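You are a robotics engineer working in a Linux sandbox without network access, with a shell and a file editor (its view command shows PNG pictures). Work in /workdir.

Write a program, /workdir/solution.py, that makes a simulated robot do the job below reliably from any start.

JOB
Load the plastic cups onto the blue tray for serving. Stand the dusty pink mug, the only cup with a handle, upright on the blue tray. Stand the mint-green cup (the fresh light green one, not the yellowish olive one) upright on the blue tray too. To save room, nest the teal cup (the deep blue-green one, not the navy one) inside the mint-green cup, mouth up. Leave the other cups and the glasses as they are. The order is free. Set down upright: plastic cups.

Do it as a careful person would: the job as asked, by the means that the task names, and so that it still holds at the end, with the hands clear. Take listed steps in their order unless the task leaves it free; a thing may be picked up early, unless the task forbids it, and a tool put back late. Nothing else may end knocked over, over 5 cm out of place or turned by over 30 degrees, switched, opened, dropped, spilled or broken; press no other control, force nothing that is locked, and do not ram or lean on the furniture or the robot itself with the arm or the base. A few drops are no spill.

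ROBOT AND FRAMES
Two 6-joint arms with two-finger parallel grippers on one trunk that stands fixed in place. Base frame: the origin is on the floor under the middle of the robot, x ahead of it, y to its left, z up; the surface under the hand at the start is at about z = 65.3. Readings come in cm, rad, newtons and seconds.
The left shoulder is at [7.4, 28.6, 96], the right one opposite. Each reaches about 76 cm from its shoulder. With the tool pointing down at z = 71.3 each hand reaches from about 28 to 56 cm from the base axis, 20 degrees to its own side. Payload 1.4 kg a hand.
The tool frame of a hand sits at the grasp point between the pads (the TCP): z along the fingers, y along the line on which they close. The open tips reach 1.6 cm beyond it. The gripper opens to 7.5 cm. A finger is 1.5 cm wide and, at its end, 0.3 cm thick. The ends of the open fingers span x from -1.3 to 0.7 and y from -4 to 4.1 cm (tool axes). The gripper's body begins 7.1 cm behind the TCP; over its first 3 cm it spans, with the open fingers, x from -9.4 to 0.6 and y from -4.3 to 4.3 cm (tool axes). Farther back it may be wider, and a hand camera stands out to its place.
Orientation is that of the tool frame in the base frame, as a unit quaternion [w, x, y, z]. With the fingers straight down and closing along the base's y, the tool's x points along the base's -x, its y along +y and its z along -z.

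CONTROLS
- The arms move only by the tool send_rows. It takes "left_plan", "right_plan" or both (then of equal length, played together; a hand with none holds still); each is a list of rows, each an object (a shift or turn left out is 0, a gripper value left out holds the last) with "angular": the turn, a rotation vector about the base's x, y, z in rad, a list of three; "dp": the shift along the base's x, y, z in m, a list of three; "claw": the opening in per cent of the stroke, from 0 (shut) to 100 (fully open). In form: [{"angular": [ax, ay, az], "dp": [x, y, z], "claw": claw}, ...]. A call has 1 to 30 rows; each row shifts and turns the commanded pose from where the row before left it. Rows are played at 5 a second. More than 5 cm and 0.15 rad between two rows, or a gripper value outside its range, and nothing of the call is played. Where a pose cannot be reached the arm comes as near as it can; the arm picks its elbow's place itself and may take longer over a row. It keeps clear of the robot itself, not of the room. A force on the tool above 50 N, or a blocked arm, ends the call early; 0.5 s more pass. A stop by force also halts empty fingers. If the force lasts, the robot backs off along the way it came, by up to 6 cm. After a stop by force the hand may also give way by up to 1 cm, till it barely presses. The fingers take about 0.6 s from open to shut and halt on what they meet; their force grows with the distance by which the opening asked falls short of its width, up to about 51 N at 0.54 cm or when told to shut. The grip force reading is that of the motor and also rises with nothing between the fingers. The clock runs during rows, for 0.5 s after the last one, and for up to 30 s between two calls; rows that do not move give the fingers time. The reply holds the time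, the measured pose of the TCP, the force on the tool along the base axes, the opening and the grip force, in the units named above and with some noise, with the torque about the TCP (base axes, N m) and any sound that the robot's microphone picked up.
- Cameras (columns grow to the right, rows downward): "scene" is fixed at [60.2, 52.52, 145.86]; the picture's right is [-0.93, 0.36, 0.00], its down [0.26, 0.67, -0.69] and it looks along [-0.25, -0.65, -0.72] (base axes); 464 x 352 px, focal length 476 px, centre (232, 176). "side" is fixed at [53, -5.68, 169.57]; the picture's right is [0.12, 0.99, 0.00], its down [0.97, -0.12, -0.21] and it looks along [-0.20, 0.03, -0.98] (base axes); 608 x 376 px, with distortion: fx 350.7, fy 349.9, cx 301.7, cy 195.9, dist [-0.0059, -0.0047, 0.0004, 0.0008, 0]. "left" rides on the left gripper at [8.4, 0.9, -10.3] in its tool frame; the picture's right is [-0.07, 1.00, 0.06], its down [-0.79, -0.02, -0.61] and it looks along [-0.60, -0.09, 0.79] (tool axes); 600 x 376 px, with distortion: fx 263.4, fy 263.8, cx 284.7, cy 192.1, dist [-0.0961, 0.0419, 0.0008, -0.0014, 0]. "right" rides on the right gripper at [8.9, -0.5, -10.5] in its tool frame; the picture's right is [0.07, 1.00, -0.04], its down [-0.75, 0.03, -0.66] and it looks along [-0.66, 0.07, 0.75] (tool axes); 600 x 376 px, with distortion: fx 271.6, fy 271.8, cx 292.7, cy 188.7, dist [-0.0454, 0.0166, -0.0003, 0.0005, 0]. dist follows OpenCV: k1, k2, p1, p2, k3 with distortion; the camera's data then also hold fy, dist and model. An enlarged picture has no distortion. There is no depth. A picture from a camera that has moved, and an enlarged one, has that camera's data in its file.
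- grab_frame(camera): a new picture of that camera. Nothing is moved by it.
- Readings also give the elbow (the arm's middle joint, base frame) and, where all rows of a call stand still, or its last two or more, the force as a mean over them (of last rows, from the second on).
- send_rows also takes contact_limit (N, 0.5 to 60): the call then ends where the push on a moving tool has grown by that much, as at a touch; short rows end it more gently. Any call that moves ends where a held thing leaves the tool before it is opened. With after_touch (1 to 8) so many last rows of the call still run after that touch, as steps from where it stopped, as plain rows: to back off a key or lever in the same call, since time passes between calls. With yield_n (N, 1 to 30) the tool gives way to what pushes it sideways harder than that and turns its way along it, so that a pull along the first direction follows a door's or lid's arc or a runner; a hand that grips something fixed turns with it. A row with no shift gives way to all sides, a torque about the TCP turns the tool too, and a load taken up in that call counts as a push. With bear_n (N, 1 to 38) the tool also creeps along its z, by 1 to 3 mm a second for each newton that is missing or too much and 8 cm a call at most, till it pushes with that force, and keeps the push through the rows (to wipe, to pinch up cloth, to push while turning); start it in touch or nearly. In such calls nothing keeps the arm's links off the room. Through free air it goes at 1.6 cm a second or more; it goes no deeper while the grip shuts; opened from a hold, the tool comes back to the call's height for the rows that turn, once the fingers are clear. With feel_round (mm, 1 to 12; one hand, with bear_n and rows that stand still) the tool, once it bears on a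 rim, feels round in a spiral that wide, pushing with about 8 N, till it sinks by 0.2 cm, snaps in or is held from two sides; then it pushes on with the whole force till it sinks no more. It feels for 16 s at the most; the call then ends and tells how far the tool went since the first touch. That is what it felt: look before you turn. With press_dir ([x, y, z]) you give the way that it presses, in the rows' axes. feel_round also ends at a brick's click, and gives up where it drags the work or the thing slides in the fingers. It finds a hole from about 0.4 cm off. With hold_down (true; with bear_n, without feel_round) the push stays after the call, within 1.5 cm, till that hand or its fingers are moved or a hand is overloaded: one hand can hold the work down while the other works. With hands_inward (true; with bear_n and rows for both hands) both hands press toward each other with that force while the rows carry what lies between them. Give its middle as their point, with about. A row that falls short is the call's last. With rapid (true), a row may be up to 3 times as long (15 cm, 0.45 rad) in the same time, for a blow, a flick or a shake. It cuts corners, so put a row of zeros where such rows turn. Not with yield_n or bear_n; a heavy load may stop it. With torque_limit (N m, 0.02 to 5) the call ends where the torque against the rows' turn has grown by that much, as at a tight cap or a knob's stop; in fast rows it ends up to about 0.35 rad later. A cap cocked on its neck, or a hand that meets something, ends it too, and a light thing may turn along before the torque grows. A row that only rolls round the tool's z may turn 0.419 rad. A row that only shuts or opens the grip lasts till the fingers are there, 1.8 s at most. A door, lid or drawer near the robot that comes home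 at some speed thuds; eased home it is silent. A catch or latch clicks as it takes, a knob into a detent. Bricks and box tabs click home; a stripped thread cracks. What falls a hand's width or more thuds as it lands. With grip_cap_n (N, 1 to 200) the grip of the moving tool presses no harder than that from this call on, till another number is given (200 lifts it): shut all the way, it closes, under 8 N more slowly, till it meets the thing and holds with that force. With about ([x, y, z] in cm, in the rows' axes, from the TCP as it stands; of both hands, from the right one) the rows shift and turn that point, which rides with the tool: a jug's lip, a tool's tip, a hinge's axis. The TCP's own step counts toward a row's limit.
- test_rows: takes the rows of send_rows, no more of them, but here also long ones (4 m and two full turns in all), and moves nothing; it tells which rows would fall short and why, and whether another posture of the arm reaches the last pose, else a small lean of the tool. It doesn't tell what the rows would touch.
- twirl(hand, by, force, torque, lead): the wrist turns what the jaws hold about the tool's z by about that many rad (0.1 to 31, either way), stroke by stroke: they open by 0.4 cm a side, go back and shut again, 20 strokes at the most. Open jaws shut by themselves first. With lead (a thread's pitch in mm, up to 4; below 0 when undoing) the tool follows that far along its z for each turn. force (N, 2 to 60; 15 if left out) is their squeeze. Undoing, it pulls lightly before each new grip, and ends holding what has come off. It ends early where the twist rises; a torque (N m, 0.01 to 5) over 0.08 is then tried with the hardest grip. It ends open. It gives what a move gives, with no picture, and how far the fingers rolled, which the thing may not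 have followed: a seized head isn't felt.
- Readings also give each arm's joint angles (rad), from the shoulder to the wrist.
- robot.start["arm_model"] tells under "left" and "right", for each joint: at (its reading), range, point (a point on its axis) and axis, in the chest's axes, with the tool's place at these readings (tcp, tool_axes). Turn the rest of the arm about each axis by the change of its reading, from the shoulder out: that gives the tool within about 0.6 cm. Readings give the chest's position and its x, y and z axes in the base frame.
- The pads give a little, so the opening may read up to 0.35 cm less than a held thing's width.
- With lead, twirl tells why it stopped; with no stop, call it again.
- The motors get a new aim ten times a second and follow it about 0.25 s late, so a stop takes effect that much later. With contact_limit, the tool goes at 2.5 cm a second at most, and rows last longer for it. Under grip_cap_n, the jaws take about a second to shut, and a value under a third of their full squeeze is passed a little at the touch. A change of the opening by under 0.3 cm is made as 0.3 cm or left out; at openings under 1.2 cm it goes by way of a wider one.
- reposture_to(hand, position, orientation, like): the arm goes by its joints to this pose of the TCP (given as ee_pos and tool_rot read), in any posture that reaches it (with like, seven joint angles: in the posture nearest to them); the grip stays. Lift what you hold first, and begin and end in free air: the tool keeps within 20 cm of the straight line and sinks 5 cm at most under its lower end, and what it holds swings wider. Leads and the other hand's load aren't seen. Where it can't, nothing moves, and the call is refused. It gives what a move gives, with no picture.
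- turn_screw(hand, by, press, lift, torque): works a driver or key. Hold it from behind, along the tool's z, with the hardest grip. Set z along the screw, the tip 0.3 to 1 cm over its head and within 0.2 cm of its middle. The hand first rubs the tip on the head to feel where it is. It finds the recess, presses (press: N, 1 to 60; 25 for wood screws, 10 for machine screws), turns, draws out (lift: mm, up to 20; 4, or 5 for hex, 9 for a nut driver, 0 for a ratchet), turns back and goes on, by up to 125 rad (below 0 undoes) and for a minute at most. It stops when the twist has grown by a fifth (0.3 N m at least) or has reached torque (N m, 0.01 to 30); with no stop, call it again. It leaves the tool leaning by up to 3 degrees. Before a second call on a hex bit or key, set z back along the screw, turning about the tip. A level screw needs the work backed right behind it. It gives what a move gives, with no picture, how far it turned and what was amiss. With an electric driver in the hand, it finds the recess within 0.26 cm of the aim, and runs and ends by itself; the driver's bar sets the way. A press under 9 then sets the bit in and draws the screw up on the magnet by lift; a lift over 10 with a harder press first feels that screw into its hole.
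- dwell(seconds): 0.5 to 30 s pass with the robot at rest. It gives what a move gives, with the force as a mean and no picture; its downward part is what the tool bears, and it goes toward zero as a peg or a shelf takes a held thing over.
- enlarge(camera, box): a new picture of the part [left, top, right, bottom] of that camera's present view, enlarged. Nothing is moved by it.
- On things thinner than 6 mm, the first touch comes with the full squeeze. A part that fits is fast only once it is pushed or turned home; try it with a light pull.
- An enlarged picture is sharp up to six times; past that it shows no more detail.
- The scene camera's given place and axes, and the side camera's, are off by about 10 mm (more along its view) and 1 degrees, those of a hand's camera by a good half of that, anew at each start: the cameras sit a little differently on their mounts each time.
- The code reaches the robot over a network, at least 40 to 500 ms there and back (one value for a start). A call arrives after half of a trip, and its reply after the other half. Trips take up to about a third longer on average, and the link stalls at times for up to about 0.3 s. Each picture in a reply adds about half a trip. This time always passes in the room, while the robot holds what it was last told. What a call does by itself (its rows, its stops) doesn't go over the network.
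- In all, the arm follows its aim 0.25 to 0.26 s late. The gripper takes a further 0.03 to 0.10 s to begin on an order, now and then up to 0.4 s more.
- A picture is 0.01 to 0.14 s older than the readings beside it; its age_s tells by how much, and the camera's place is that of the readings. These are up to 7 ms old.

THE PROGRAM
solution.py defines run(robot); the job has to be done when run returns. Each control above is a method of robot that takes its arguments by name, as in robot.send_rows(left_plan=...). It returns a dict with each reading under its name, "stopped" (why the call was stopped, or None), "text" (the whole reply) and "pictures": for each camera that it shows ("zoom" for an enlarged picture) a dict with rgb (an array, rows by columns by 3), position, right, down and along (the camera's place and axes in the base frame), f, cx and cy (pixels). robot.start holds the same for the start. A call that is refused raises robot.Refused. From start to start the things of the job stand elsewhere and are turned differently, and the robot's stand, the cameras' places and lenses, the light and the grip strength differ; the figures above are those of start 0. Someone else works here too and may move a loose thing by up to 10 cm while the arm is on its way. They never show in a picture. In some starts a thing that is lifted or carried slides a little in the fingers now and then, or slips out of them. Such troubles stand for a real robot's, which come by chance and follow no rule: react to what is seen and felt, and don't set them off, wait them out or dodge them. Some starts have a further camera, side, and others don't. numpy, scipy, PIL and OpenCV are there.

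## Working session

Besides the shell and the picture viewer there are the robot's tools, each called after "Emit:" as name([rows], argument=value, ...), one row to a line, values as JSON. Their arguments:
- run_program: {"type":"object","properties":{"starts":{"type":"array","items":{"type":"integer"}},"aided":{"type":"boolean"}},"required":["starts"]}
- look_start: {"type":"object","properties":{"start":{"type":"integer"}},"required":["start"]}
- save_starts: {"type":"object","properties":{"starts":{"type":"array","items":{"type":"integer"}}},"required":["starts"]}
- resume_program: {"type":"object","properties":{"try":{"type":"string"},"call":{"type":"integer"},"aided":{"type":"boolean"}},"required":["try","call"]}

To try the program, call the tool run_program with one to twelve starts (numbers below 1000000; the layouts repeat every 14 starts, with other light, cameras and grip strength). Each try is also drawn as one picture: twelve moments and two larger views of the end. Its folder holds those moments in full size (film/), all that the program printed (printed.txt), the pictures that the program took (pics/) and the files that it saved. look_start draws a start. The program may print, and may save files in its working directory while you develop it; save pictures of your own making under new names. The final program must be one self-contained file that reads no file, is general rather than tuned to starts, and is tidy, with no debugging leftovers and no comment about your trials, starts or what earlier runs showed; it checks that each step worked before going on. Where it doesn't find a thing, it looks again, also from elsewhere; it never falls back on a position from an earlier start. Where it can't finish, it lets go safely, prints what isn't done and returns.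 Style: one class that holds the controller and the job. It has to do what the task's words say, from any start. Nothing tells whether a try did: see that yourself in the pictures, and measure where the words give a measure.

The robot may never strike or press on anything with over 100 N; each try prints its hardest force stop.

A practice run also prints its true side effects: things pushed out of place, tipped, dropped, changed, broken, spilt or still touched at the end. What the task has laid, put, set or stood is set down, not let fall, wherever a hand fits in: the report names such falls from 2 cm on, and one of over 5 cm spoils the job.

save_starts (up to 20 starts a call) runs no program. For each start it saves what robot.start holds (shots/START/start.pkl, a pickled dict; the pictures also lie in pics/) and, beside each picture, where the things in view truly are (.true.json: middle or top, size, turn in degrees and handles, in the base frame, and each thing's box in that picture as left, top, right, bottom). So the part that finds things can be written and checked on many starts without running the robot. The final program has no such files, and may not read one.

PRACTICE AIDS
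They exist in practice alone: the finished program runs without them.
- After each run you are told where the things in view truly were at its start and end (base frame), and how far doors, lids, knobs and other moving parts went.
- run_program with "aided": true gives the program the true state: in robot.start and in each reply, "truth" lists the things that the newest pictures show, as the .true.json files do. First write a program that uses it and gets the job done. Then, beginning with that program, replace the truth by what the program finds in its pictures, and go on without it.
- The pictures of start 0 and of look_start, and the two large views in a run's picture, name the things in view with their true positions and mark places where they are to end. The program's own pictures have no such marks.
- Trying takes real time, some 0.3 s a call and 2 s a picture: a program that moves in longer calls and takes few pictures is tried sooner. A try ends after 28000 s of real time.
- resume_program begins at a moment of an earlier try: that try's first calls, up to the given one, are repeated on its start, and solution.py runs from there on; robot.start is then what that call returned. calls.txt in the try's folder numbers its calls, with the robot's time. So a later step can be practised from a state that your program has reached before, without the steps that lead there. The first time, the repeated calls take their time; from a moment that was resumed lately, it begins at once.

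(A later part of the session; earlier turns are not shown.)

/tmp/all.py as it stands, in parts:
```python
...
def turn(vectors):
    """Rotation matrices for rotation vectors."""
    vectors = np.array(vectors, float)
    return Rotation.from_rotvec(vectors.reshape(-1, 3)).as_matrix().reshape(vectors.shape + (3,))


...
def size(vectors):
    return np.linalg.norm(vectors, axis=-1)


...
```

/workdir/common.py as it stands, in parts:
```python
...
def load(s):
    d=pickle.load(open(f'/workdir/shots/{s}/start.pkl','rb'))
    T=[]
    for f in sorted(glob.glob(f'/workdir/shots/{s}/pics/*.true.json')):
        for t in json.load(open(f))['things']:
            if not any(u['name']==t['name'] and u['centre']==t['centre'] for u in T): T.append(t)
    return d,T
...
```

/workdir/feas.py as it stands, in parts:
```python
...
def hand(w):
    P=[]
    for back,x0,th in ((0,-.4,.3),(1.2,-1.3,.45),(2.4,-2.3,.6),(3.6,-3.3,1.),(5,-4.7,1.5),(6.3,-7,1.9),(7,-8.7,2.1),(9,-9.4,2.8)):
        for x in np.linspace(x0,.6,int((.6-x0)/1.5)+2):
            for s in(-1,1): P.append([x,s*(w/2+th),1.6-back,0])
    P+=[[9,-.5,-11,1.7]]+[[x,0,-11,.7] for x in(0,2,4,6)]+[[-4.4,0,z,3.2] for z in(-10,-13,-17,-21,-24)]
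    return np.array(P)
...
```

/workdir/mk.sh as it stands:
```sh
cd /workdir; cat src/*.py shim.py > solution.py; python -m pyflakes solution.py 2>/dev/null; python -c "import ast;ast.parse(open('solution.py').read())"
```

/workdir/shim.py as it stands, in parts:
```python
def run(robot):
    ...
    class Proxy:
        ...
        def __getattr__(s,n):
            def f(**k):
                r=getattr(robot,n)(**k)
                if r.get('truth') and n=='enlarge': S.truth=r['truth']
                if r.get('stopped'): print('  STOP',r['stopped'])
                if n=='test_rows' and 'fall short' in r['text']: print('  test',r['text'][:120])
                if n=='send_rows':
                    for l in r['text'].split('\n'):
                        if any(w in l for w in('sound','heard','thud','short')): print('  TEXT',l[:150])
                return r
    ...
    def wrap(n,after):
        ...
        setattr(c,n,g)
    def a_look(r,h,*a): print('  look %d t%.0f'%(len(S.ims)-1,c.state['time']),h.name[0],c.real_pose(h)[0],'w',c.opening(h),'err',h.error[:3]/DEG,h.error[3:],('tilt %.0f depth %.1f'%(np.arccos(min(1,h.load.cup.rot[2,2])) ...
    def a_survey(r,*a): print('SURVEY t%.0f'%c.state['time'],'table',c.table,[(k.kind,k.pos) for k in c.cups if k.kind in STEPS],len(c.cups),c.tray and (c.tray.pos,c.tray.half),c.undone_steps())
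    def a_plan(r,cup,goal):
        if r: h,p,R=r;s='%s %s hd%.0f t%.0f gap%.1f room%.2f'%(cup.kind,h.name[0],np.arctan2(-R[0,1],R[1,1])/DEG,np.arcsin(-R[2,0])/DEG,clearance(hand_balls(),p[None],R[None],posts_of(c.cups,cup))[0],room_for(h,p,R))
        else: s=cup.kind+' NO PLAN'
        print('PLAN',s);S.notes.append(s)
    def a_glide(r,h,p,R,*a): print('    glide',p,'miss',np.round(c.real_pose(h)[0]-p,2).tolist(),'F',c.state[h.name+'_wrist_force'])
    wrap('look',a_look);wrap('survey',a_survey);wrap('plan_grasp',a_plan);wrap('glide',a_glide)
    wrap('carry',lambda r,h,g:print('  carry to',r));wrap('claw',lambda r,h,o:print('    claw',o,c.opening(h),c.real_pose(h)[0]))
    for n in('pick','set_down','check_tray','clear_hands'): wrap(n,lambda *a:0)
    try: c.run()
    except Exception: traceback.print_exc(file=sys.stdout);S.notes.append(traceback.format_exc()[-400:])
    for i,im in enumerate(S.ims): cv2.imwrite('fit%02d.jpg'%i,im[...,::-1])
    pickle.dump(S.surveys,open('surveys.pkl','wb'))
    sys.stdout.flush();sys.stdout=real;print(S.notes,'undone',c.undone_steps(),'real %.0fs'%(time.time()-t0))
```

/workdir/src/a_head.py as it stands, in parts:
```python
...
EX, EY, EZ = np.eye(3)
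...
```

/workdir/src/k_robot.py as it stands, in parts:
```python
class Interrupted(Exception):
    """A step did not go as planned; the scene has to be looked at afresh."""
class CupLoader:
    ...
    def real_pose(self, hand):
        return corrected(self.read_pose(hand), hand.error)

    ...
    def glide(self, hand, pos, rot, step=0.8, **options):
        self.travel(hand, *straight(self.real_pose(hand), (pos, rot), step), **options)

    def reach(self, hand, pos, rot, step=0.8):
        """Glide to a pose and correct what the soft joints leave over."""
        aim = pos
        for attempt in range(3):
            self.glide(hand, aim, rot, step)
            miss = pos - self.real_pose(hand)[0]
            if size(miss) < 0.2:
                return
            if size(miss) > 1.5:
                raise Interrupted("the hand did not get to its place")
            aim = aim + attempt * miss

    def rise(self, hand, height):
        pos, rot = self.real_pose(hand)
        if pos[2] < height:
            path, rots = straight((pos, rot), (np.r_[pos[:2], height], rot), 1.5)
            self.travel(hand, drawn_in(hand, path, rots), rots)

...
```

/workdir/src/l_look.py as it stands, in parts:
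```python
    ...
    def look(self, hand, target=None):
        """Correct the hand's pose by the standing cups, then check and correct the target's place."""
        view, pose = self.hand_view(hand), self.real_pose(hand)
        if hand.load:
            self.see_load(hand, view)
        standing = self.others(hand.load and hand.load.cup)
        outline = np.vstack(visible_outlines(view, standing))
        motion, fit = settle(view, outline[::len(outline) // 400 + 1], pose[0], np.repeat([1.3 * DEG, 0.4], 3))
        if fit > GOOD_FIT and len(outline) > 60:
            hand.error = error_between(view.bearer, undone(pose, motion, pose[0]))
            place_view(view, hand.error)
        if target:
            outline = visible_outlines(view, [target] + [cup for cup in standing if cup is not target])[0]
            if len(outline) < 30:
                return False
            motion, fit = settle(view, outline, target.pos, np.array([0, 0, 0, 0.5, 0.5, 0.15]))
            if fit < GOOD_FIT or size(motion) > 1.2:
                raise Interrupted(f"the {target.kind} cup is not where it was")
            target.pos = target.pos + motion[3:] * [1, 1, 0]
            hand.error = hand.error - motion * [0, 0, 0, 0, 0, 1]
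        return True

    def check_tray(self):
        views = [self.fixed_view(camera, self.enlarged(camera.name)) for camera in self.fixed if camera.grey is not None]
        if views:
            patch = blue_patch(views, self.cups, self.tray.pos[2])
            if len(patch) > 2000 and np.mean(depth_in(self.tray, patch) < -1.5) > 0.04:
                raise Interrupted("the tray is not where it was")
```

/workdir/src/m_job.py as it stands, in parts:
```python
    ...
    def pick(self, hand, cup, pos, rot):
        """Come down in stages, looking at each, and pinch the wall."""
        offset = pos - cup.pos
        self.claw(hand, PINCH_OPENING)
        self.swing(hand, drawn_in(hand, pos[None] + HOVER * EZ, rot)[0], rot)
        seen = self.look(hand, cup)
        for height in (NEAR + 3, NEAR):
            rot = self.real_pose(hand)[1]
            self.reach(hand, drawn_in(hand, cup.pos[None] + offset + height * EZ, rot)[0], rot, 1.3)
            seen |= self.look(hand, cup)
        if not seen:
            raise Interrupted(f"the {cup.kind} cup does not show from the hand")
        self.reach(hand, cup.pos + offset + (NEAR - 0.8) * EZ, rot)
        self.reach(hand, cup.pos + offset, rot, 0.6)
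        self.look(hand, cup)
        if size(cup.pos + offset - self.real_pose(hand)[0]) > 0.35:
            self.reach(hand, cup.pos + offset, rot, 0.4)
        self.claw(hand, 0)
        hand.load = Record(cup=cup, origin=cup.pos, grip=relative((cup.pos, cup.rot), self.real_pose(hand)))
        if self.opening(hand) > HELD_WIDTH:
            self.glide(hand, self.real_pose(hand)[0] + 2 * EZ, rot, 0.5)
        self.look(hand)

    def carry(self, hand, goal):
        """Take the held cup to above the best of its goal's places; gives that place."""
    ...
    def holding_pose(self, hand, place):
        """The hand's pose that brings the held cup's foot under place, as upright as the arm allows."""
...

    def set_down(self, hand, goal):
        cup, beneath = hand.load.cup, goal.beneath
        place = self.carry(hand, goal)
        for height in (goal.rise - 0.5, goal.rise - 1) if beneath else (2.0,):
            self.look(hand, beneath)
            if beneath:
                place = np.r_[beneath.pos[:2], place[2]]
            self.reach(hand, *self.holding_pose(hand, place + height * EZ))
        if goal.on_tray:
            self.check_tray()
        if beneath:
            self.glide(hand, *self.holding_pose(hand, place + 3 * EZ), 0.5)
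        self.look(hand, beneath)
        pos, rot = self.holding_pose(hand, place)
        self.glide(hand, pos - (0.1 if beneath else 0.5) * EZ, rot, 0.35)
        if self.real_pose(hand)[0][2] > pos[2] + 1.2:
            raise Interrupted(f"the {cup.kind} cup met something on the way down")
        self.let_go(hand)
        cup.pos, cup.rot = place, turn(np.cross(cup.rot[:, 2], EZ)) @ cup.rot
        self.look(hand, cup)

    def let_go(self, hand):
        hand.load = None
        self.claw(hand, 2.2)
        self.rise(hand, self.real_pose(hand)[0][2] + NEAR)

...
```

```bash
cd /workdir && python - <<'E'
k=open('src/k_robot.py').read()
i=k.index('    def reach');j=k.index('    def rise')
k=k[:i]+'''    def reach(self, hand, pos, rot, step=0.8, within=0.2):
        """Glide to a pose through free air, and learn from the miss how far the soft joints lie off."""
        for _ in range(3):
            self.glide(hand, pos, rot, step)
            miss = self.real_pose(hand)[0] - pos
            if size(miss) > 1.8:
                raise Interrupted("the hand did not get to its place")
            hand.aim = hand.aim[0] + 0.6 * miss, hand.aim[1]
            if size(miss) < within:
                return

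'''+k[j:]
open('src/k_robot.py','w').write(k)
m=open('src/m_job.py').read()
m=m.replace("rot)[0], rot, 1.3)","rot)[0], rot, 1.3, 0.5)")
i=m.index('    def set_down');j=m.index('    def let_go')
m=m[:i]+'''    def lower(self, hand, place):
        """Lower the held cup slowly; gives how far the hand stayed above its aim."""
        pos, rot = self.holding_pose(hand, place)
        self.glide(hand, pos, rot, 0.35)
        return self.real_pose(hand)[0][2] - pos[2]

    def enter(self, hand, beneath):
        """Line the held cup's foot up with the mouth beneath it and lead it half way in."""
        height = hand.load.cup.height
        for _ in range(3):
            for gap in (1.6, 1.1, 0.7):
                self.look(hand, beneath)
                self.reach(hand, *self.holding_pose(hand, beneath.pos + (height + gap) * EZ), 0.5, 0.15)
            self.look(hand, beneath)
            if self.lower(hand, beneath.pos + (height - 1) * EZ) < 0.55:
                self.look(hand, beneath)
                self.lower(hand, beneath.pos + 0.6 * height * EZ)
                return
            self.rise(hand, self.real_pose(hand)[0][2] + 2.5)
        raise Interrupted("the teal cup does not go into the mint cup")

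    def set_down(self, hand, goal):
        cup, beneath = hand.load.cup, goal.beneath
        place = self.carry(hand, goal)
        if beneath:
            self.enter(hand, beneath)
        else:
            self.look(hand)
            self.reach(hand, *self.holding_pose(hand, place + 2.2 * EZ), within=0.4)
        if goal.on_tray:
            self.check_tray()
        self.look(hand, beneath)
        if beneath:
            place = np.r_[beneath.pos[:2], place[2]]
        if self.lower(hand, place - (0.1 if beneath else 0.5) * EZ) > 1.6:
            raise Interrupted(f"the {cup.kind} cup met something on the way down")
        self.let_go(hand)
        cup.pos, cup.rot = place, turn(np.cross(cup.rot[:, 2], EZ)) @ cup.rot
        self.look(hand, cup)

'''+m[j:]
open('src/m_job.py','w').write(m)
l=open('src/l_look.py').read()
l=l.replace("0.5, 0.5, 0.15]","0.5, 0.5, 0.3]");open('src/l_look.py','w').write(l)
s=open('shim.py').read()
s=s.replace("if r.get('truth') and n=='enlarge': S.truth=r['truth']","if n=='enlarge': S.truth=r.get('truth');S.pic=r['pictures']['zoom']")
s=s.replace("    wrap('look',a_look);","""    _look=c.look
    def lk(h,target=None):
        pre=pickle.dumps((h,c.cups,target,{k:v for k,v in c.state.items() if k.startswith(('left_','right_','time'))}))
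        try: return _look(h,target)
        finally:
            S.log.append((pre,S.pic,S.truth and S.truth[:4],T0 and T0[:4]))
            if h.load and target and S.truth:
                k=h.load.cup;t=np.subtract(S.truth[3]['centre'],S.truth[2]['centre']);print('  NEST true',t,'est-true',np.round(k.pos-k.rot[:,2]*k.height/2-target.pos+EZ*k.height/2-t,2).tolist())
    c.look=lk
    wrap('look',a_look);""")
s=s.replace("pickle.dump(S.surveys,","pickle.dump(S.log,open('looks.pkl','wb'));pickle.dump(S.surveys,").replace("print('  look %d","print('  LOOK %d")
open('shim.py','w').write(s)
E
sh mk.sh; df -h /workdir | tail -1; du -sh runs/013_start29
```

```text
/dev/vda        252G  2.8G   79G   4% /
74M	runs/013_start29
```

Emit:
run_program(starts=[44,35,37,38,40,34], aided=true)

```text
start 44: the program ran to its end; ended at 191 s after 122 calls; force stops 0; side effects: none; picture: runs/014_start44/film.png
truly, at the start (base frame, cm): mug middle [73.4, -6.7, 77.7], turned -179.0 degrees; tray middle [62.3, 15.2, 73.4], turned 89.0 degrees; mint plastic cup middle [46.1, -1.1, 77.5], turned -107.0 degrees; plastic cup middle [29.6, -6.9, 77.5], turned 25.0 degrees; slim glass middle [38.5, 15.4, 79.3], turned -17.0 degrees; floral glass middle [38.0, 23.9, 78.7], turned 33.0 degrees; plain highball glass middle [32.0, 31.6, 79.1], turned -17.0 degrees; faceted glass middle [37.8, 5.4, 78.3], turned 36.0 degrees; short glass middle [33.7, 39.5, 76.8], turned 94.0 degrees; plastic cup middle [43.5, -10.4, 77.5], turned -67.0 degrees; short glass middle [33.3, 48.1, 76.8], turned 154.0 degrees; pale grey plastic cup middle [57.9, -6.1, 77.5], turned 104.0 degrees; olive plastic cup middle [59.7, -25.1, 77.5], turned -124.0 degrees
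truly, at the end (base frame, cm): mug middle [73.4, -6.7, 77.7], turned -179.0 degrees; tray middle [62.3, 15.2, 73.4], turned 89.0 degrees; mint plastic cup middle [52.6, 20.6, 77.9], turned -82.0 degrees; plastic cup middle [52.6, 20.6, 81.0], turned 118.0 degrees; dark grey plastic cup middle [68.7, -14.3, 77.5], turned 93.0 degrees; pale grey plastic cup middle [57.9, -6.1, 77.5], turned 104.0 degrees; navy plastic cup middle [52.5, -16.0, 77.5], turned -122.0 degrees; olive plastic cup middle [59.7, -25.1, 77.5], turned -124.0 degrees; plastic cup middle [43.5, -10.4, 77.5], turned -67.0 degrees; short glass middle [33.3, 48.1, 76.8], turned 154.0 degrees; plain highball glass middle [32.0, 31.6, 79.1], turned -17.0 degrees; short glass middle [33.7, 39.5, 76.8], turned 94.0 degrees; short glass middle [32.6, 59.5, 76.8], turned 161.0 degrees; faceted glass middle [37.8, 5.4, 78.3], turned 36.0 degrees; floral glass middle [38.0, 23.9, 78.7], turned 33.0 degrees; slim glass middle [38.5, 15.4, 79.3], turned -17.0 degrees
['mint l hd-6 t15 gap3.7 room0.67', 'teal l hd-138 t20 gap3.4 room0.62', 'mug r hd36 t64 gap0.9 room0.13', 't190 pick: the hand did not get to its place'] undone ['mug'] real 181s

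start 35: the program ran to its end; ended at 530 s after 283 calls; force stops 0; side effects: cup mint tipped; mint plastic cup was let fall 2 cm into its place; picture: runs/014_start35/film.png
truly, at the start (base frame, cm): mug middle [22.9, -0.2, 71.5], turned 98.0 degrees; tray middle [55.9, 8.4, 67.7], turned 88.0 degrees; mint plastic cup middle [37.6, -5.1, 71.3], turned -97.0 degrees; plastic cup middle [51.8, -14.4, 71.3], turned -17.0 degrees; plastic cup middle [35.7, -13.5, 71.3], turned -73.0 degrees; navy plastic cup middle [41.3, -21.2, 71.3], turned -145.0 degrees; pale grey plastic cup middle [45.2, -9.3, 71.3], turned 87.0 degrees; olive plastic cup middle [49.3, -27.1, 71.3], turned -105.0 degrees; slim glass middle [33.8, 10.8, 73.3], turned -23.0 degrees; faceted glass middle [33.6, 4.0, 72.4], turned 52.0 degrees; floral glass middle [34.2, 18.6, 72.8], turned 27.0 degrees; plain highball glass middle [26.9, 26.1, 73.2], turned -63.0 degrees; dark grey plastic cup middle [62.8, -18.5, 71.3], turned 98.0 degrees; short glass middle [27.8, 36.0, 70.9], turned 79.0 degrees
truly, at the end (base frame, cm): mug middle [48.7, 4.9, 71.9], turned 18.0 degrees; tray middle [55.9, 8.5, 67.7], turned 88.0 degrees; mint plastic cup middle [34.1, -7.2, 69.5], turned -62.0 degrees; plastic cup middle [51.8, -14.4, 71.3], turned -17.0 degrees; short glass middle [27.8, 36.0, 70.9], turned 79.0 degrees; short glass middle [32.5, 50.9, 70.9], turned 103.0 degrees; plain highball glass middle [26.9, 26.1, 73.2], turned -63.0 degrees; short glass middle [36.1, 41.2, 70.9], turned 87.0 degrees; short glass middle [33.8, 61.9, 70.9], turned 102.0 degrees; dimpled glass middle [44.5, 54.1, 70.6], turned 102.0 degrees; floral glass middle [34.2, 18.6, 72.8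], turned 27.0 degrees
['mint l hd-102 t10 gap3.0 room1.01', 't108 carry: stopped in row 5 (left hand): the held thing left the tool; ', 'mug r hd66 t10 gap3.1 room0.98'] undone ['mint', 'teal'] real 497s

start 37: the program ran to its end; ended at 293 s after 185 calls; force stops 0; side effects: mug pink is still touched; picture: runs/014_start37/film.png
truly, at the start (base frame, cm): mug middle [62.1, 1.5, 73.7], turned 162.0 degrees; tray middle [61.5, 18.6, 69.3], turned 89.0 degrees; mint plastic cup middle [45.1, 2.6, 73.2], turned -109.0 degrees; plastic cup middle [26.3, 0.5, 73.2], turned -63.0 degrees; floral glass middle [38.2, 26.2, 74.6], turned 31.0 degrees; slim glass middle [38.4, 18.3, 75.1], turned -19.0 degrees; plain highball glass middle [32.7, 33.6, 75.0], turned -19.0 degrees; plastic cup middle [42.4, -6.1, 73.2], turned -69.0 degrees; faceted glass middle [35.2, 9.1, 74.2], turned 37.0 degrees; short glass middle [31.6, 41.6, 72.7], turned 84.0 degrees; navy plastic cup middle [50.4, -10.2, 73.2], turned -109.0 degrees; pale grey plastic cup middle [51.7, -1.1, 73.2], turned 91.0 degrees; olive plastic cup middle [53.7, -20.1, 73.2], turned -90.0 degrees; short glass middle [38.0, 49.5, 72.7], turned 123.0 degrees; short glass middle [34.2, 58.6, 72.7], turned 126.0 degrees; dark grey plastic cup middle [67.1, -14.6, 73.2], turned 121.0 degrees
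truly, at the end (base frame, cm): mug middle [63.6, 20.4, 74.8], turned 161.0 degrees; tray middle [61.5, 18.6, 69.3], turned 89.0 degrees; mint plastic cup middle [51.8, 20.2, 73.6], turned -85.0 degrees; plastic cup middle [51.8, 20.2, 76.7], turned 35.0 degrees; tray middle [59.8, 44.4, 69.3], turned 91.0 degrees; floral glass middle [38.2, 26.2, 74.6], turned 31.0 degrees; slim glass middle [38.4, 18.3, 75.1], turned -19.0 degrees; pale grey plastic cup middle [51.7, -1.1, 73.2], turned 91.0 degrees; faceted glass middle [35.2, 9.1, 74.2], turned 37.0 degrees; plain highball glass middle [32.7, 33.6, 75.0], turned -19.0 degrees; navy plastic cup middle [50.4, -10.2, 73.2], turned -109.0 degrees; plastic cup middle [42.4, -6.1, 73.2], turned -69.0 degrees; dark grey plastic cup middle [67.1, -14.6, 73.2], turned 121.0 degrees; short glass middle [38.0, 49.5, 72.7], turned 123.0 degrees; short glass middle [31.6, 41.6, 72.7], turned 84.0 degrees; dimpled glass middle [67.3, 63.2, 72.3], turned 94.0 degrees
['mint l hd6 t10 gap3.9 room0.90', 'teal l hd-144 t10 gap3.7 room0.54', 't125 look: the teal cup is not where it was', 'teal l hd-120 t15 gap3.0 room0.87', 'mug l hd-12 t45 gap2.9 room0.47', 't293 set_down: the hand did not get to its place', 't293 carry: there is no way to set the mug cup down as it is held', 't293 carry: there is no way to set the mug cup down as it is held', 't293 carry: there is no way to set the mug cup down as it is held', 't293 carry: there is no way to set the mug cup down as it is held', 't293 carry: there is no way to set the mug cup down as it is held', 't293 carry: there is no way to set the mug cup down as it is held'] undone [] real 299s

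start 38: the program ran to its end; ended at 342 s after 200 calls; force stops 0; side effects: none; picture: runs/014_start38/film.png
truly, at the start (base frame, cm): mug middle [69.9, -7.7, 73.6], turned -9.0 degrees; tray middle [64.4, 10.6, 69.4], turned 91.0 degrees; mint plastic cup middle [40.6, -6.9, 73.3], turned -109.0 degrees; plastic cup middle [49.0, -4.4, 73.3], turned -115.0 degrees; plain highball glass middle [33.0, 20.7, 74.9], turned -35.0 degrees; slim glass middle [42.5, 10.5, 75.0], turned -18.0 degrees; floral glass middle [42.3, 18.4, 74.5], turned 32.0 degrees; faceted glass middle [40.4, 2.9, 74.1], turned 67.0 degrees; plastic cup middle [46.4, -13.7, 73.3], turned -68.0 degrees; short glass middle [39.3, 30.1, 72.6], turned 86.0 degrees; navy plastic cup middle [54.4, -17.7, 73.3], turned -108.0 degrees; pale grey plastic cup middle [57.5, -8.4, 73.3], turned 91.0 degrees; short glass middle [42.6, 42.2, 72.6], turned 147.0 degrees; olive plastic cup middle [62.3, -26.0, 73.3], turned -69.0 degrees
truly, at the end (base frame, cm): mug middle [63.7, 7.5, 74.0], turned 43.0 degrees; tray middle [64.4, 10.6, 69.4], turned 91.0 degrees; mint plastic cup middle [54.2, 14.2, 73.6], turned -43.0 degrees; plastic cup middle [54.2, 14.2, 76.6], turned -91.0 degrees; short glass middle [37.1, 51.9, 72.6], turned 139.0 degrees; short glass middle [42.6, 42.2, 72.6], turned 147.0 degrees; short glass middle [39.3, 30.1, 72.6], turned 86.0 degrees; short glass middle [38.5, 61.7, 72.6], turned 107.0 degrees; plain highball glass middle [33.0, 20.7, 74.9], turned -35.0 degrees
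['mint l hd-90 t15 gap4.1 room0.91', 't89 look: the mint cup is not where it was', 'mint l hd-138 t15 gap4.2 room0.58', 'teal l hd-0 t15 gap3.4 room0.58', 'mug r hd-36 t55 gap1.2 room0.40'] undone [] real 330s

start 40: the program ran to its end; ended at 325 s after 191 calls; force stops 0; side effects: none; picture: runs/014_start40/film.png
truly, at the start (base frame, cm): mug middle [56.2, -12.4, 80.5], turned 99.0 degrees; tray middle [59.9, 11.5, 76.2], turned 87.0 degrees; mint plastic cup middle [40.4, -5.1, 80.2], turned -115.0 degrees; plastic cup middle [23.1, -2.9, 80.2], turned -141.0 degrees; floral glass middle [34.4, 21.7, 82.0], turned 29.0 degrees; navy plastic cup middle [44.4, -22.3, 80.2], turned -130.0 degrees; plain highball glass middle [28.7, 30.0, 82.5], turned -21.0 degrees; short glass middle [32.7, 37.4, 79.9], turned 104.0 degrees; olive plastic cup middle [53.4, -25.3, 80.2], turned -77.0 degrees; plastic cup middle [37.6, -14.0, 80.2], turned -71.0 degrees; slim glass middle [34.3, 12.9, 82.7], turned -21.0 degrees; short glass middle [34.0, 47.1, 79.9], turned 96.0 degrees; pale grey plastic cup middle [48.0, -8.9, 80.2], turned 89.0 degrees; tray middle [58.8, 40.7, 76.2], turned 89.0 degrees; dark grey plastic cup middle [65.8, -23.3, 80.2], turned 60.0 degrees; faceted glass middle [34.1, 3.3, 81.6], turned 39.0 degrees
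truly, at the end (base frame, cm): mug middle [53.2, 6.4, 80.9], turned 173.0 degrees; tray middle [59.9, 11.5, 76.2], turned 87.0 degrees; mint plastic cup middle [47.3, 14.3, 80.6], turned -125.0 degrees; plastic cup middle [47.2, 14.4, 83.7], turned -177.0 degrees; plain highball glass middle [28.7, 30.0, 82.5], turned -21.0 degrees; short glass middle [34.0, 47.1, 79.9], turned 96.0 degrees; short glass middle [32.7, 37.4, 79.9], turned 104.0 degrees; short glass middle [33.0, 59.6, 79.9], turned 108.0 degrees; floral glass middle [34.4, 21.7, 82.0], turned 29.0 degrees; short glass middle [32.1, 69.8, 79.9], turned 104.0 degrees; dimpled glass middle [44.3, 61.6, 79.5], turned 104.0 degrees; navy plastic cup middle [44.4, -22.3, 80.2], turned -130.0 degrees; plastic cup middle [37.6, -14.0, 80.2], turned -71.0 degrees; dimpled glass middle [42.0, 71.3, 79.5], turned 104.0 degrees; slim glass middle [34.3, 12.9, 82.7], turned -21.0 degrees
['mint l hd-78 t15 gap2.9 room0.66', 'teal l hd-18 t20 gap3.0 room0.71', 't174 look: the teal cup is not where it was', 'mug r hd-60 t30 gap3.3 room0.60'] undone [] real 315s

start 34: the program ran to its end; ended at 369 s after 198 calls; force stops 0; side effects: none; picture: runs/014_start34/film.png
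truly, at the start (base frame, cm): mug middle [67.6, -9.8, 72.2], turned 19.0 degrees; tray middle [63.4, 6.6, 68.1], turned 93.0 degrees; mint plastic cup middle [47.3, -9.7, 71.6], turned -101.0 degrees; plastic cup middle [28.5, -9.3, 71.6], turned 175.0 degrees; plain highball glass middle [34.6, 20.1, 73.5], turned -16.0 degrees; floral glass middle [40.3, 13.2, 73.1], turned 34.0 degrees; slim glass middle [38.3, 5.7, 73.6], turned -35.0 degrees; short glass middle [35.6, 27.4, 71.3], turned 116.0 degrees; faceted glass middle [39.0, -1.7, 72.7], turned 95.0 degrees; plastic cup middle [45.9, -18.0, 71.6], turned -66.0 degrees; short glass middle [39.5, 36.1, 71.3], turned 104.0 degrees; pale grey plastic cup middle [54.9, -15.9, 71.6], turned 123.0 degrees; navy plastic cup middle [51.9, -26.1, 71.6], turned -96.0 degrees; short glass middle [31.2, 46.0, 71.3], turned 137.0 degrees; tray middle [60.3, 31.9, 68.1], turned 94.0 degrees; dimpled glass middle [43.7, 48.6, 70.9], turned 93.0 degrees
truly, at the end (base frame, cm): mug middle [61.1, 4.8, 72.6], turned 47.0 degrees; tray middle [63.4, 6.6, 68.1], turned 93.0 degrees; mint plastic cup middle [53.8, 10.6, 72.0], turned -99.0 degrees; plastic cup middle [53.8, 10.6, 74.7], turned -69.0 degrees; short glass middle [31.2, 46.0, 71.3], turned 137.0 degrees; short glass middle [34.4, 55.4, 71.3], turned 109.0 degrees; short glass middle [39.5, 36.1, 71.3], turned 104.0 degrees; short glass middle [35.6, 27.4, 71.3], turned 116.0 degrees; dimpled glass middle [43.7, 48.6, 70.9], turned 93.0 degrees; dimpled glass middle [37.1, 64.8, 70.9], turned 84.0 degrees; plain highball glass middle [34.6, 20.1, 73.5], turned -16.0 degrees; dimpled glass middle [43.1, 57.5, 70.9], turned 109.0 degrees
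['mint r hd84 t30 gap3.1 room1.06', 't93 look: the mint cup is not where it was', 'mint l hd-60 t20 gap2.9 room0.57', 'teal l hd-90 t15 gap3.4 room0.70', 'mug r hd-18 t40 gap3.2 room0.67'] undone [] real 353s
```

```bash
cd /workdir && wc -l src/*.py && cat src/b_const.py src/k_robot.py
```

```text
   16 src/a_head.py
   30 src/b_const.py
   96 src/bb_arm.py
  149 src/c_vision.py
  102 src/d_fit.py
  158 src/e_map.py
   88 src/f_plan.py
  114 src/k_robot.py
  108 src/l_look.py
  187 src/m_job.py
 1048 total
AREA_X, AREA_Y = (10, 92), (-46, 48)
FAINT_EDGE = 0.02
RIM_VOTE = 0.33
LEAST_BEND = 0.2
FRICTION_LEAD = np.array([0.002, 0.012, 0.005, 0.003, 0.003, 0])
MOST_ROWS = 30
GRIP_FORCE = 30
FINGER = np.array([[1.6, -0.4, 0.25], [0.4, -1.3, 0.4], [-0.7, -2.25, 0.55], [-2.0, -3.3, 1.0],
                   [-3.4, -4.7, 1.45], [-4.7, -7.0, 1.9], [-5.4, -8.7, 2.1], [-7.4, -9.4, 2.8]])
TAPER = 0.108
SHAPES = {"cup": (1.04, 0.73, 2.89), "mug": (1.083, 0.78, 2.74), "glass": (1.06, 0.95, 3.5)}
HAND_SPREAD = np.repeat([2.3 * DEG, 0.5], 3)
FIXED_SPREAD = np.array([1.0 * DEG] * 3 + [1.2, 1.2, 2.0])
HUES = {"mint": (-0.43, -0.44), "teal": (-0.65, 0.11), "mug": (0.27, -0.01), "cup": (-0.05, 0.06),
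        "olive": (-0.07, -0.57), "navy": (-0.1, 0.26)}
HANDLE = np.array([[1.1, 0.3], [1.35, 0.34], [1.6, 0.52], [1.73, 0.85], [1.68, 1.2], [1.45, 1.55], [1.1, 1.8]])
PINCH_DEPTH = 2.2
PINCH_OPENING = 3.0
NEST_RISE = 0.305
TRAY_FLOOR, TRAY_WALL = 0.4, 2.0
TRUNK_FRONT, TRUNK_TOP = 15, 83
HEADINGS = np.arange(-180, 180, 6) * DEG
SURVEY_POSES = ((50, 18, 100, -15, 22), (42, 2, 115, -12, 24), (33, 12, 95, -15, 18), (29, 14, 10, 6, 0))
GOOD_FIT = 0.45
ROUNDS = 8
FULL_OPENING = 7.5
HELD_WIDTH = 0.1
HOVER, NEAR = 13, 4
STEPS = {"mint": "stand the mint cup on the blue tray", "teal": "nest the teal cup in the mint cup",
         "mug": "stand the mug on the blue tray"}


class Interrupted(Exception):
    """A step did not go as planned; the scene has to be looked at afresh."""


class CupLoader:
    """The controller of both arms and the job that they do."""

    def __init__(self, robot):
        self.robot, self.state = robot, robot.start
        self.hands = [self.make_hand("right", -1), self.make_hand("left", 1)]
        self.fixed = [Record(name=name, error=np.zeros(6), grey=None)
                      for name in ("scene", "side") if name in robot.start["pictures"]]
        self.cups, self.tray, self.table, self.level = [], None, None, 79.0

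    def make_hand(self, name, side):
        hand = Record(name=name, side=side, error=np.zeros(6), seat=None, load=None,
                      arm=make_arm(self.state["arm_model"][name], self.state["chest position"]))
        hand.aim = self.read_pose(hand)
        return hand

    # ------------------------------------------------------------ moving

    def read_pose(self, hand):
        quaternion = np.roll(self.state[hand.name + "_tool_rot"], -1)
        return np.array(self.state[hand.name + "_ee_pos"], float), Rotation.from_quat(quaternion).as_matrix()

    def real_pose(self, hand):
        return corrected(self.read_pose(hand), hand.error)

    def opening(self, hand):
        return self.state[hand.name + "_gripper_width"]

    def send(self, hand, rows, **options):
        self.state = self.robot.send_rows(**{hand.name + "_plan": rows}, **options)
        if self.state["stopped"]:
            hand.aim = self.read_pose(hand)
            raise Interrupted(self.state["stopped"])

    def follow(self, hand, path, **options):
        """Play a path of joint angles, each joint led by as much as its friction holds it back."""
        joints = joints_for(hand.arm, *self.read_pose(hand))
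        lead, poses = joints_for(hand.arm, *hand.aim) - joints, []
        for step in np.diff([joints, *path], axis=0):
            joints = joints + step
            lead += (np.sign(step) * FRICTION_LEAD - lead) * np.minimum(1, abs(step) / 0.003)
            poses.append(pose_of(hand.arm, joints + lead))
        poses.append(poses[-1])
        for first in range(0, len(poses), MOST_ROWS):
            part = poses[first:first + MOST_ROWS]
            self.send(hand, rows_through([hand.aim, *part]), **options)
            hand.aim = part[-1]

    def travel(self, hand, pos, rot, **options):
        """Move the real hand through a series of poses."""
        self.follow(hand, joints_for(hand.arm, *corrected((pos, rot), -hand.error)), **options)

    def glide(self, hand, pos, rot, step=0.8, **options):
        self.travel(hand, *straight(self.real_pose(hand), (pos, rot), step), **options)

    def reach(self, hand, pos, rot, step=0.8, within=0.2):
        """Glide to a pose through free air, and learn from the miss how far the soft joints lie off."""
        for _ in range(3):
            self.glide(hand, pos, rot, step)
            miss = self.real_pose(hand)[0] - pos
            if size(miss) > 1.8:
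                raise Interrupted("the hand did not get to its place")
            hand.aim = hand.aim[0] + 0.6 * miss, hand.aim[1]
            if size(miss) < within:
                return

    def rise(self, hand, height):
        pos, rot = self.real_pose(hand)
        if pos[2] < height:
            path, rots = straight((pos, rot), (np.r_[pos[:2], height], rot), 1.5)
            self.travel(hand, drawn_in(hand, path, rots), rots)

    def swing(self, hand, pos, rot):
        """Move the empty hand through free air by its joints."""
        start, end = self.read_pose(hand), corrected((pos, rot), -hand.error)
        first, last = joints_for(hand.arm, *start), joints_for(hand.arm, *end)
        count = int(max(size(end[0] - start[0]) / 2.5, abs(last - first).max() / 0.06)) + 1
        self.follow(hand, np.linspace(first, last, count + 1)[1:])

    def claw(self, hand, opening):
        self.send(hand, [{"claw": 100 * opening / FULL_OPENING}, {}], grip_cap_n=GRIP_FORCE)

    def park(self, hand):
        pos = np.array([19, 45 * hand.side, 104])
        if size(self.real_pose(hand)[0] - pos) > 4:
            self.rise(hand, min(99, self.level + 13) if self.cups else 99)
            self.swing(hand, pos, attitude(50 * DEG * hand.side, 20 * DEG))

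    # ------------------------------------------------------------ looking

    def enlarged(self, camera, left=0.0, top=0.0, span=1.0):
        rows, columns = np.shape(self.robot.start["pictures"][camera]["rgb"])[:2]
        box = np.round(np.array([left, top, left + span, top + span]) * [columns, rows, columns, rows])
        return self.robot.enlarge(camera=camera, box=box.astype(int).tolist())["pictures"]["zoom"]

    def fixed_picture(self, camera):
        """A fixed camera's picture at twice its size, pieced together from four enlargements."""
        whole = dict(self.robot.start["pictures"][camera])
        rows, columns = np.shape(whole["rgb"])[:2]
        whole.update({key: 2 * whole[key] for key in ("f", "cx", "cy")},
                     rgb=np.zeros((2 * rows, 2 * columns, 3), np.uint8))
        for left, top in ((0, 0), (0, 0.48), (0.48, 0), (0.48, 0.48)):
            part = self.enlarged(camera, left, top, 0.52)
            scale = whole["f"] / part["f"]
            shift = [whole[key] - 0.5 - scale * (part[key] - 0.5) for key in ("cx", "cy")]
            cv2.warpAffine(np.asarray(part["rgb"], np.uint8), np.c_[scale * np.eye(2), shift],
                           (2 * columns, 2 * rows), whole["rgb"], borderMode=cv2.BORDER_TRANSPARENT)
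        return whole
```

```bash
cd /workdir && cat src/m_job.py
```

```text
    # ------------------------------------------------------------ the job

    def goal_of(self, cup):
        """Where the cup's rim may end, how good each place is, and the free height needed above it."""
        if cup.kind == "teal":
            mint = self.cup("mint")
            return Record(places=mint.pos[None] + NEST_RISE * cup.height * EZ, worth=np.zeros((1, 1)),
                          rise=(1 - NEST_RISE) * cup.height + 2, beneath=mint, on_tray=False)
        places = level_grid(self.table + TRAY_FLOOR + cup.height, 2.5).reshape(-1, 3)
        margin = depth_in(self.tray, places) - cup.foot - 3.5
        return Record(places=places[margin > 0], worth=0.5 * np.minimum(margin[margin > 0], 2)[:, None],
                      rise=TRAY_WALL + 2.5, beneath=None, on_tray=True)

    def rate_goal(self, hand, cup, grip, goal):
        headroom = cup.height + 2 if cup.kind == "mint" and goal.on_tray else goal.rise
        worth, pos, rot = rate_poses(hand, goal.places, grip, headroom, load_balls(cup, grip),
                                     posts_of(self.others(cup), goal.beneath))
        return worth + goal.worth, pos, rot

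    def plan_grasp(self, cup, goal):
        """The hand and pose that suit both the cup's place and its goal best."""
        options = []
        for hand, side, tilt in product(self.hands, (-1, 1), range(0, 66, 5)):
            grip = pinch(cup, side, tilt * DEG)
            (worth,), (pos,), (rot,) = rate_poses(hand, cup.pos[None], grip, NEAR, hand_balls(), posts_of(self.cups, cup))
            worth = worth - (room_for(hand, pos + cup.height * EZ, rot) < 0) - abs(tilt - 12) / 10
            best = np.argsort(-worth)[:8]
            if worth[best[0]] > -np.inf:
                grip = relative((cup.pos, cup.rot), (pos[best[0]], rot[best[0]]))
                onward = self.rate_goal(hand, cup, grip, goal)[0].max()
                options += [(worth[k] + onward, hand, pos[k], rot[k]) for k in best]
        for worth, hand, pos, rot in sorted(options, key=lambda option: -option[0])[:60]:
            if worth > -np.inf and self.allowed(hand, pos, rot):
                return hand, pos, rot
        return None

    def allowed(self, hand, pos, rot):
        """Whether the robot lets the hand swing over this pose and come down to it."""
        descent = [corrected((place, rot), -hand.error) for place in
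                   [*drawn_in(hand, pos + np.outer([HOVER, NEAR], EZ), rot), pos - [0.5, 0, 0.5]]]
        swing = np.linspace(joints_for(hand.arm, *hand.aim), joints_for(hand.arm, *descent[0]), 12)
        rows = rows_through([hand.aim] + [pose_of(hand.arm, joints) for joints in swing[1:-1]] + descent)
        rows[0]["claw"] = 100 * PINCH_OPENING / FULL_OPENING
        return "fall short" not in self.robot.test_rows(**{hand.name + "_plan": rows})["text"]

    def pick(self, hand, cup, pos, rot):
        """Come down in stages, looking at each, and pinch the wall."""
        offset = pos - cup.pos
        self.claw(hand, PINCH_OPENING)
        self.swing(hand, drawn_in(hand, pos[None] + HOVER * EZ, rot)[0], rot)
        seen = self.look(hand, cup)
        for height in (NEAR + 3, NEAR):
            rot = self.real_pose(hand)[1]
            self.reach(hand, drawn_in(hand, cup.pos[None] + offset + height * EZ, rot)[0], rot, 1.3, 0.5)
            seen |= self.look(hand, cup)
        if not seen:
            raise Interrupted(f"the {cup.kind} cup does not show from the hand")
        self.reach(hand, cup.pos + offset + (NEAR - 0.8) * EZ, rot)
        self.reach(hand, cup.pos + offset, rot, 0.6)
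        self.look(hand, cup)
        if size(cup.pos + offset - self.real_pose(hand)[0]) > 0.35:
            self.reach(hand, cup.pos + offset, rot, 0.4)
        self.claw(hand, 0)
        hand.load = Record(cup=cup, origin=cup.pos, grip=relative((cup.pos, cup.rot), self.real_pose(hand)))
        if self.opening(hand) > HELD_WIDTH:
            self.glide(hand, self.real_pose(hand)[0] + 2 * EZ, rot, 0.5)
        self.look(hand)

    def carry(self, hand, goal):
        """Take the held cup to above the best of its goal's places; gives that place."""
        cup, grip, start = hand.load.cup, hand.load.grip, self.real_pose(hand)
        worth, pos, rot = self.rate_goal(hand, cup, grip, goal)
        worth = worth - 0.4 * abs(joints_for(hand.arm, pos, rot) - joints_for(hand.arm, *start))[..., 5]
        routes = []
        for k in zip(*np.unravel_index(np.argsort(-worth, axis=None)[:6], worth.shape)):
            if worth[k] > -np.inf:
                cost, *path = best_route(hand, start, (pos[k] + goal.rise * EZ, rot[k]),
                                         load_balls(cup, grip), posts_of(self.others(cup)))
                routes.append((cost - worth[k], path, goal.places[k[0]]))
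        if not routes:
            raise Interrupted(f"there is no way to set the {cup.kind} cup down as it is held")
        _, path, place = min(routes, key=lambda route: route[0])
        self.travel(hand, *path)
        return place

    def holding_pose(self, hand, place):
        """The hand's pose that brings the held cup's foot under place, as upright as the arm allows."""
        cup, (grip_pos, grip_rot), rot = hand.load.cup, hand.load.grip, self.real_pose(hand)[1]
        lean = np.cross(rot @ grip_rot[2], EZ)
        for share in (1, 0.7, 0.4, 0):
            upright = turn(share * lean) @ rot
            pos = place - cup.height * EZ + upright @ grip_rot.T @ (grip_pos + cup.height * EZ)
            if room_for(hand, pos, upright) > 0:
                break
        return pos, upright

    def lower(self, hand, place):
        """Lower the held cup slowly; gives how far the hand stayed above its aim."""
        pos, rot = self.holding_pose(hand, place)
        self.glide(hand, pos, rot, 0.35)
        return self.real_pose(hand)[0][2] - pos[2]

    def enter(self, hand, beneath):
        """Line the held cup's foot up with the mouth beneath it and lead it half way in."""
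        height = hand.load.cup.height
        for _ in range(3):
            for gap in (1.6, 1.1, 0.7):
                self.look(hand, beneath)
                self.reach(hand, *self.holding_pose(hand, beneath.pos + (height + gap) * EZ), 0.5, 0.15)
            self.look(hand, beneath)
            if self.lower(hand, beneath.pos + (height - 1) * EZ) < 0.55:
                self.look(hand, beneath)
                self.lower(hand, beneath.pos + 0.6 * height * EZ)
                return
            self.rise(hand, self.real_pose(hand)[0][2] + 2.5)
        raise Interrupted("the teal cup does not go into the mint cup")

    def set_down(self, hand, goal):
        cup, beneath = hand.load.cup, goal.beneath
        place = self.carry(hand, goal)
        if beneath:
            self.enter(hand, beneath)
        else:
            self.look(hand)
            self.reach(hand, *self.holding_pose(hand, place + 2.2 * EZ), within=0.4)
        if goal.on_tray:
            self.check_tray()
        self.look(hand, beneath)
        if beneath:
            place = np.r_[beneath.pos[:2], place[2]]
        if self.lower(hand, place - (0.1 if beneath else 0.5) * EZ) > 1.6:
            raise Interrupted(f"the {cup.kind} cup met something on the way down")
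        self.let_go(hand)
        cup.pos, cup.rot = place, turn(np.cross(cup.rot[:, 2], EZ)) @ cup.rot
        self.look(hand, cup)

    def let_go(self, hand):
        hand.load = None
        self.claw(hand, 2.2)
        self.rise(hand, self.real_pose(hand)[0][2] + NEAR)

    def clear_hands(self):
        """Put back whatever is held and take both hands out of the way."""
        for hand in sorted(self.hands, key=lambda hand: hand.load is None):
            if hand.load and self.opening(hand) > HELD_WIDTH:
                self.set_down(hand, Record(places=hand.load.origin[None], worth=0, rise=NEAR, beneath=None, on_tray=False))
            elif hand.load:
                self.let_go(hand)
            self.park(hand)

    def undone_steps(self):
        mint, teal, mug = map(self.cup, ("mint", "teal", "mug"))
        on_tray = [cup.kind for cup in (mint, mug)
                   if cup and self.tray and depth_in(self.tray, cup.pos) > cup.foot + 2]
        nested = mint and teal and size(teal.pos - mint.pos - NEST_RISE * teal.height * EZ) < 1.2
        return [kind for kind in STEPS if not (nested if kind == "teal" else kind in on_tray)]

    def do_step(self, kind):
        cup = self.cup(kind)
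        if not cup or kind == "teal" and "mint" in self.undone_steps():
            return
        goal = self.goal_of(cup)
        plan = self.plan_grasp(cup, goal)
        if plan:
            hand, pos, rot = plan
            self.pick(hand, cup, pos, rot)
            self.set_down(hand, goal)
            self.park(hand)

    def run(self):
        for attempt in range(ROUNDS):
            try:
                self.clear_hands()
                self.survey(ring(5)[attempt % 5] * min(attempt, 3))
                if not self.undone_steps():
                    print("The mug and the nested cups stand on the blue tray.")
                    return
                for kind in self.undone_steps():
                    self.do_step(kind)
            except (Interrupted, self.robot.Refused) as reason:
                print("Looking again:", reason)
        print("Not done:", "; ".join(STEPS[kind] for kind in self.undone_steps()))


def run(robot):
    CupLoader(robot).run()
```

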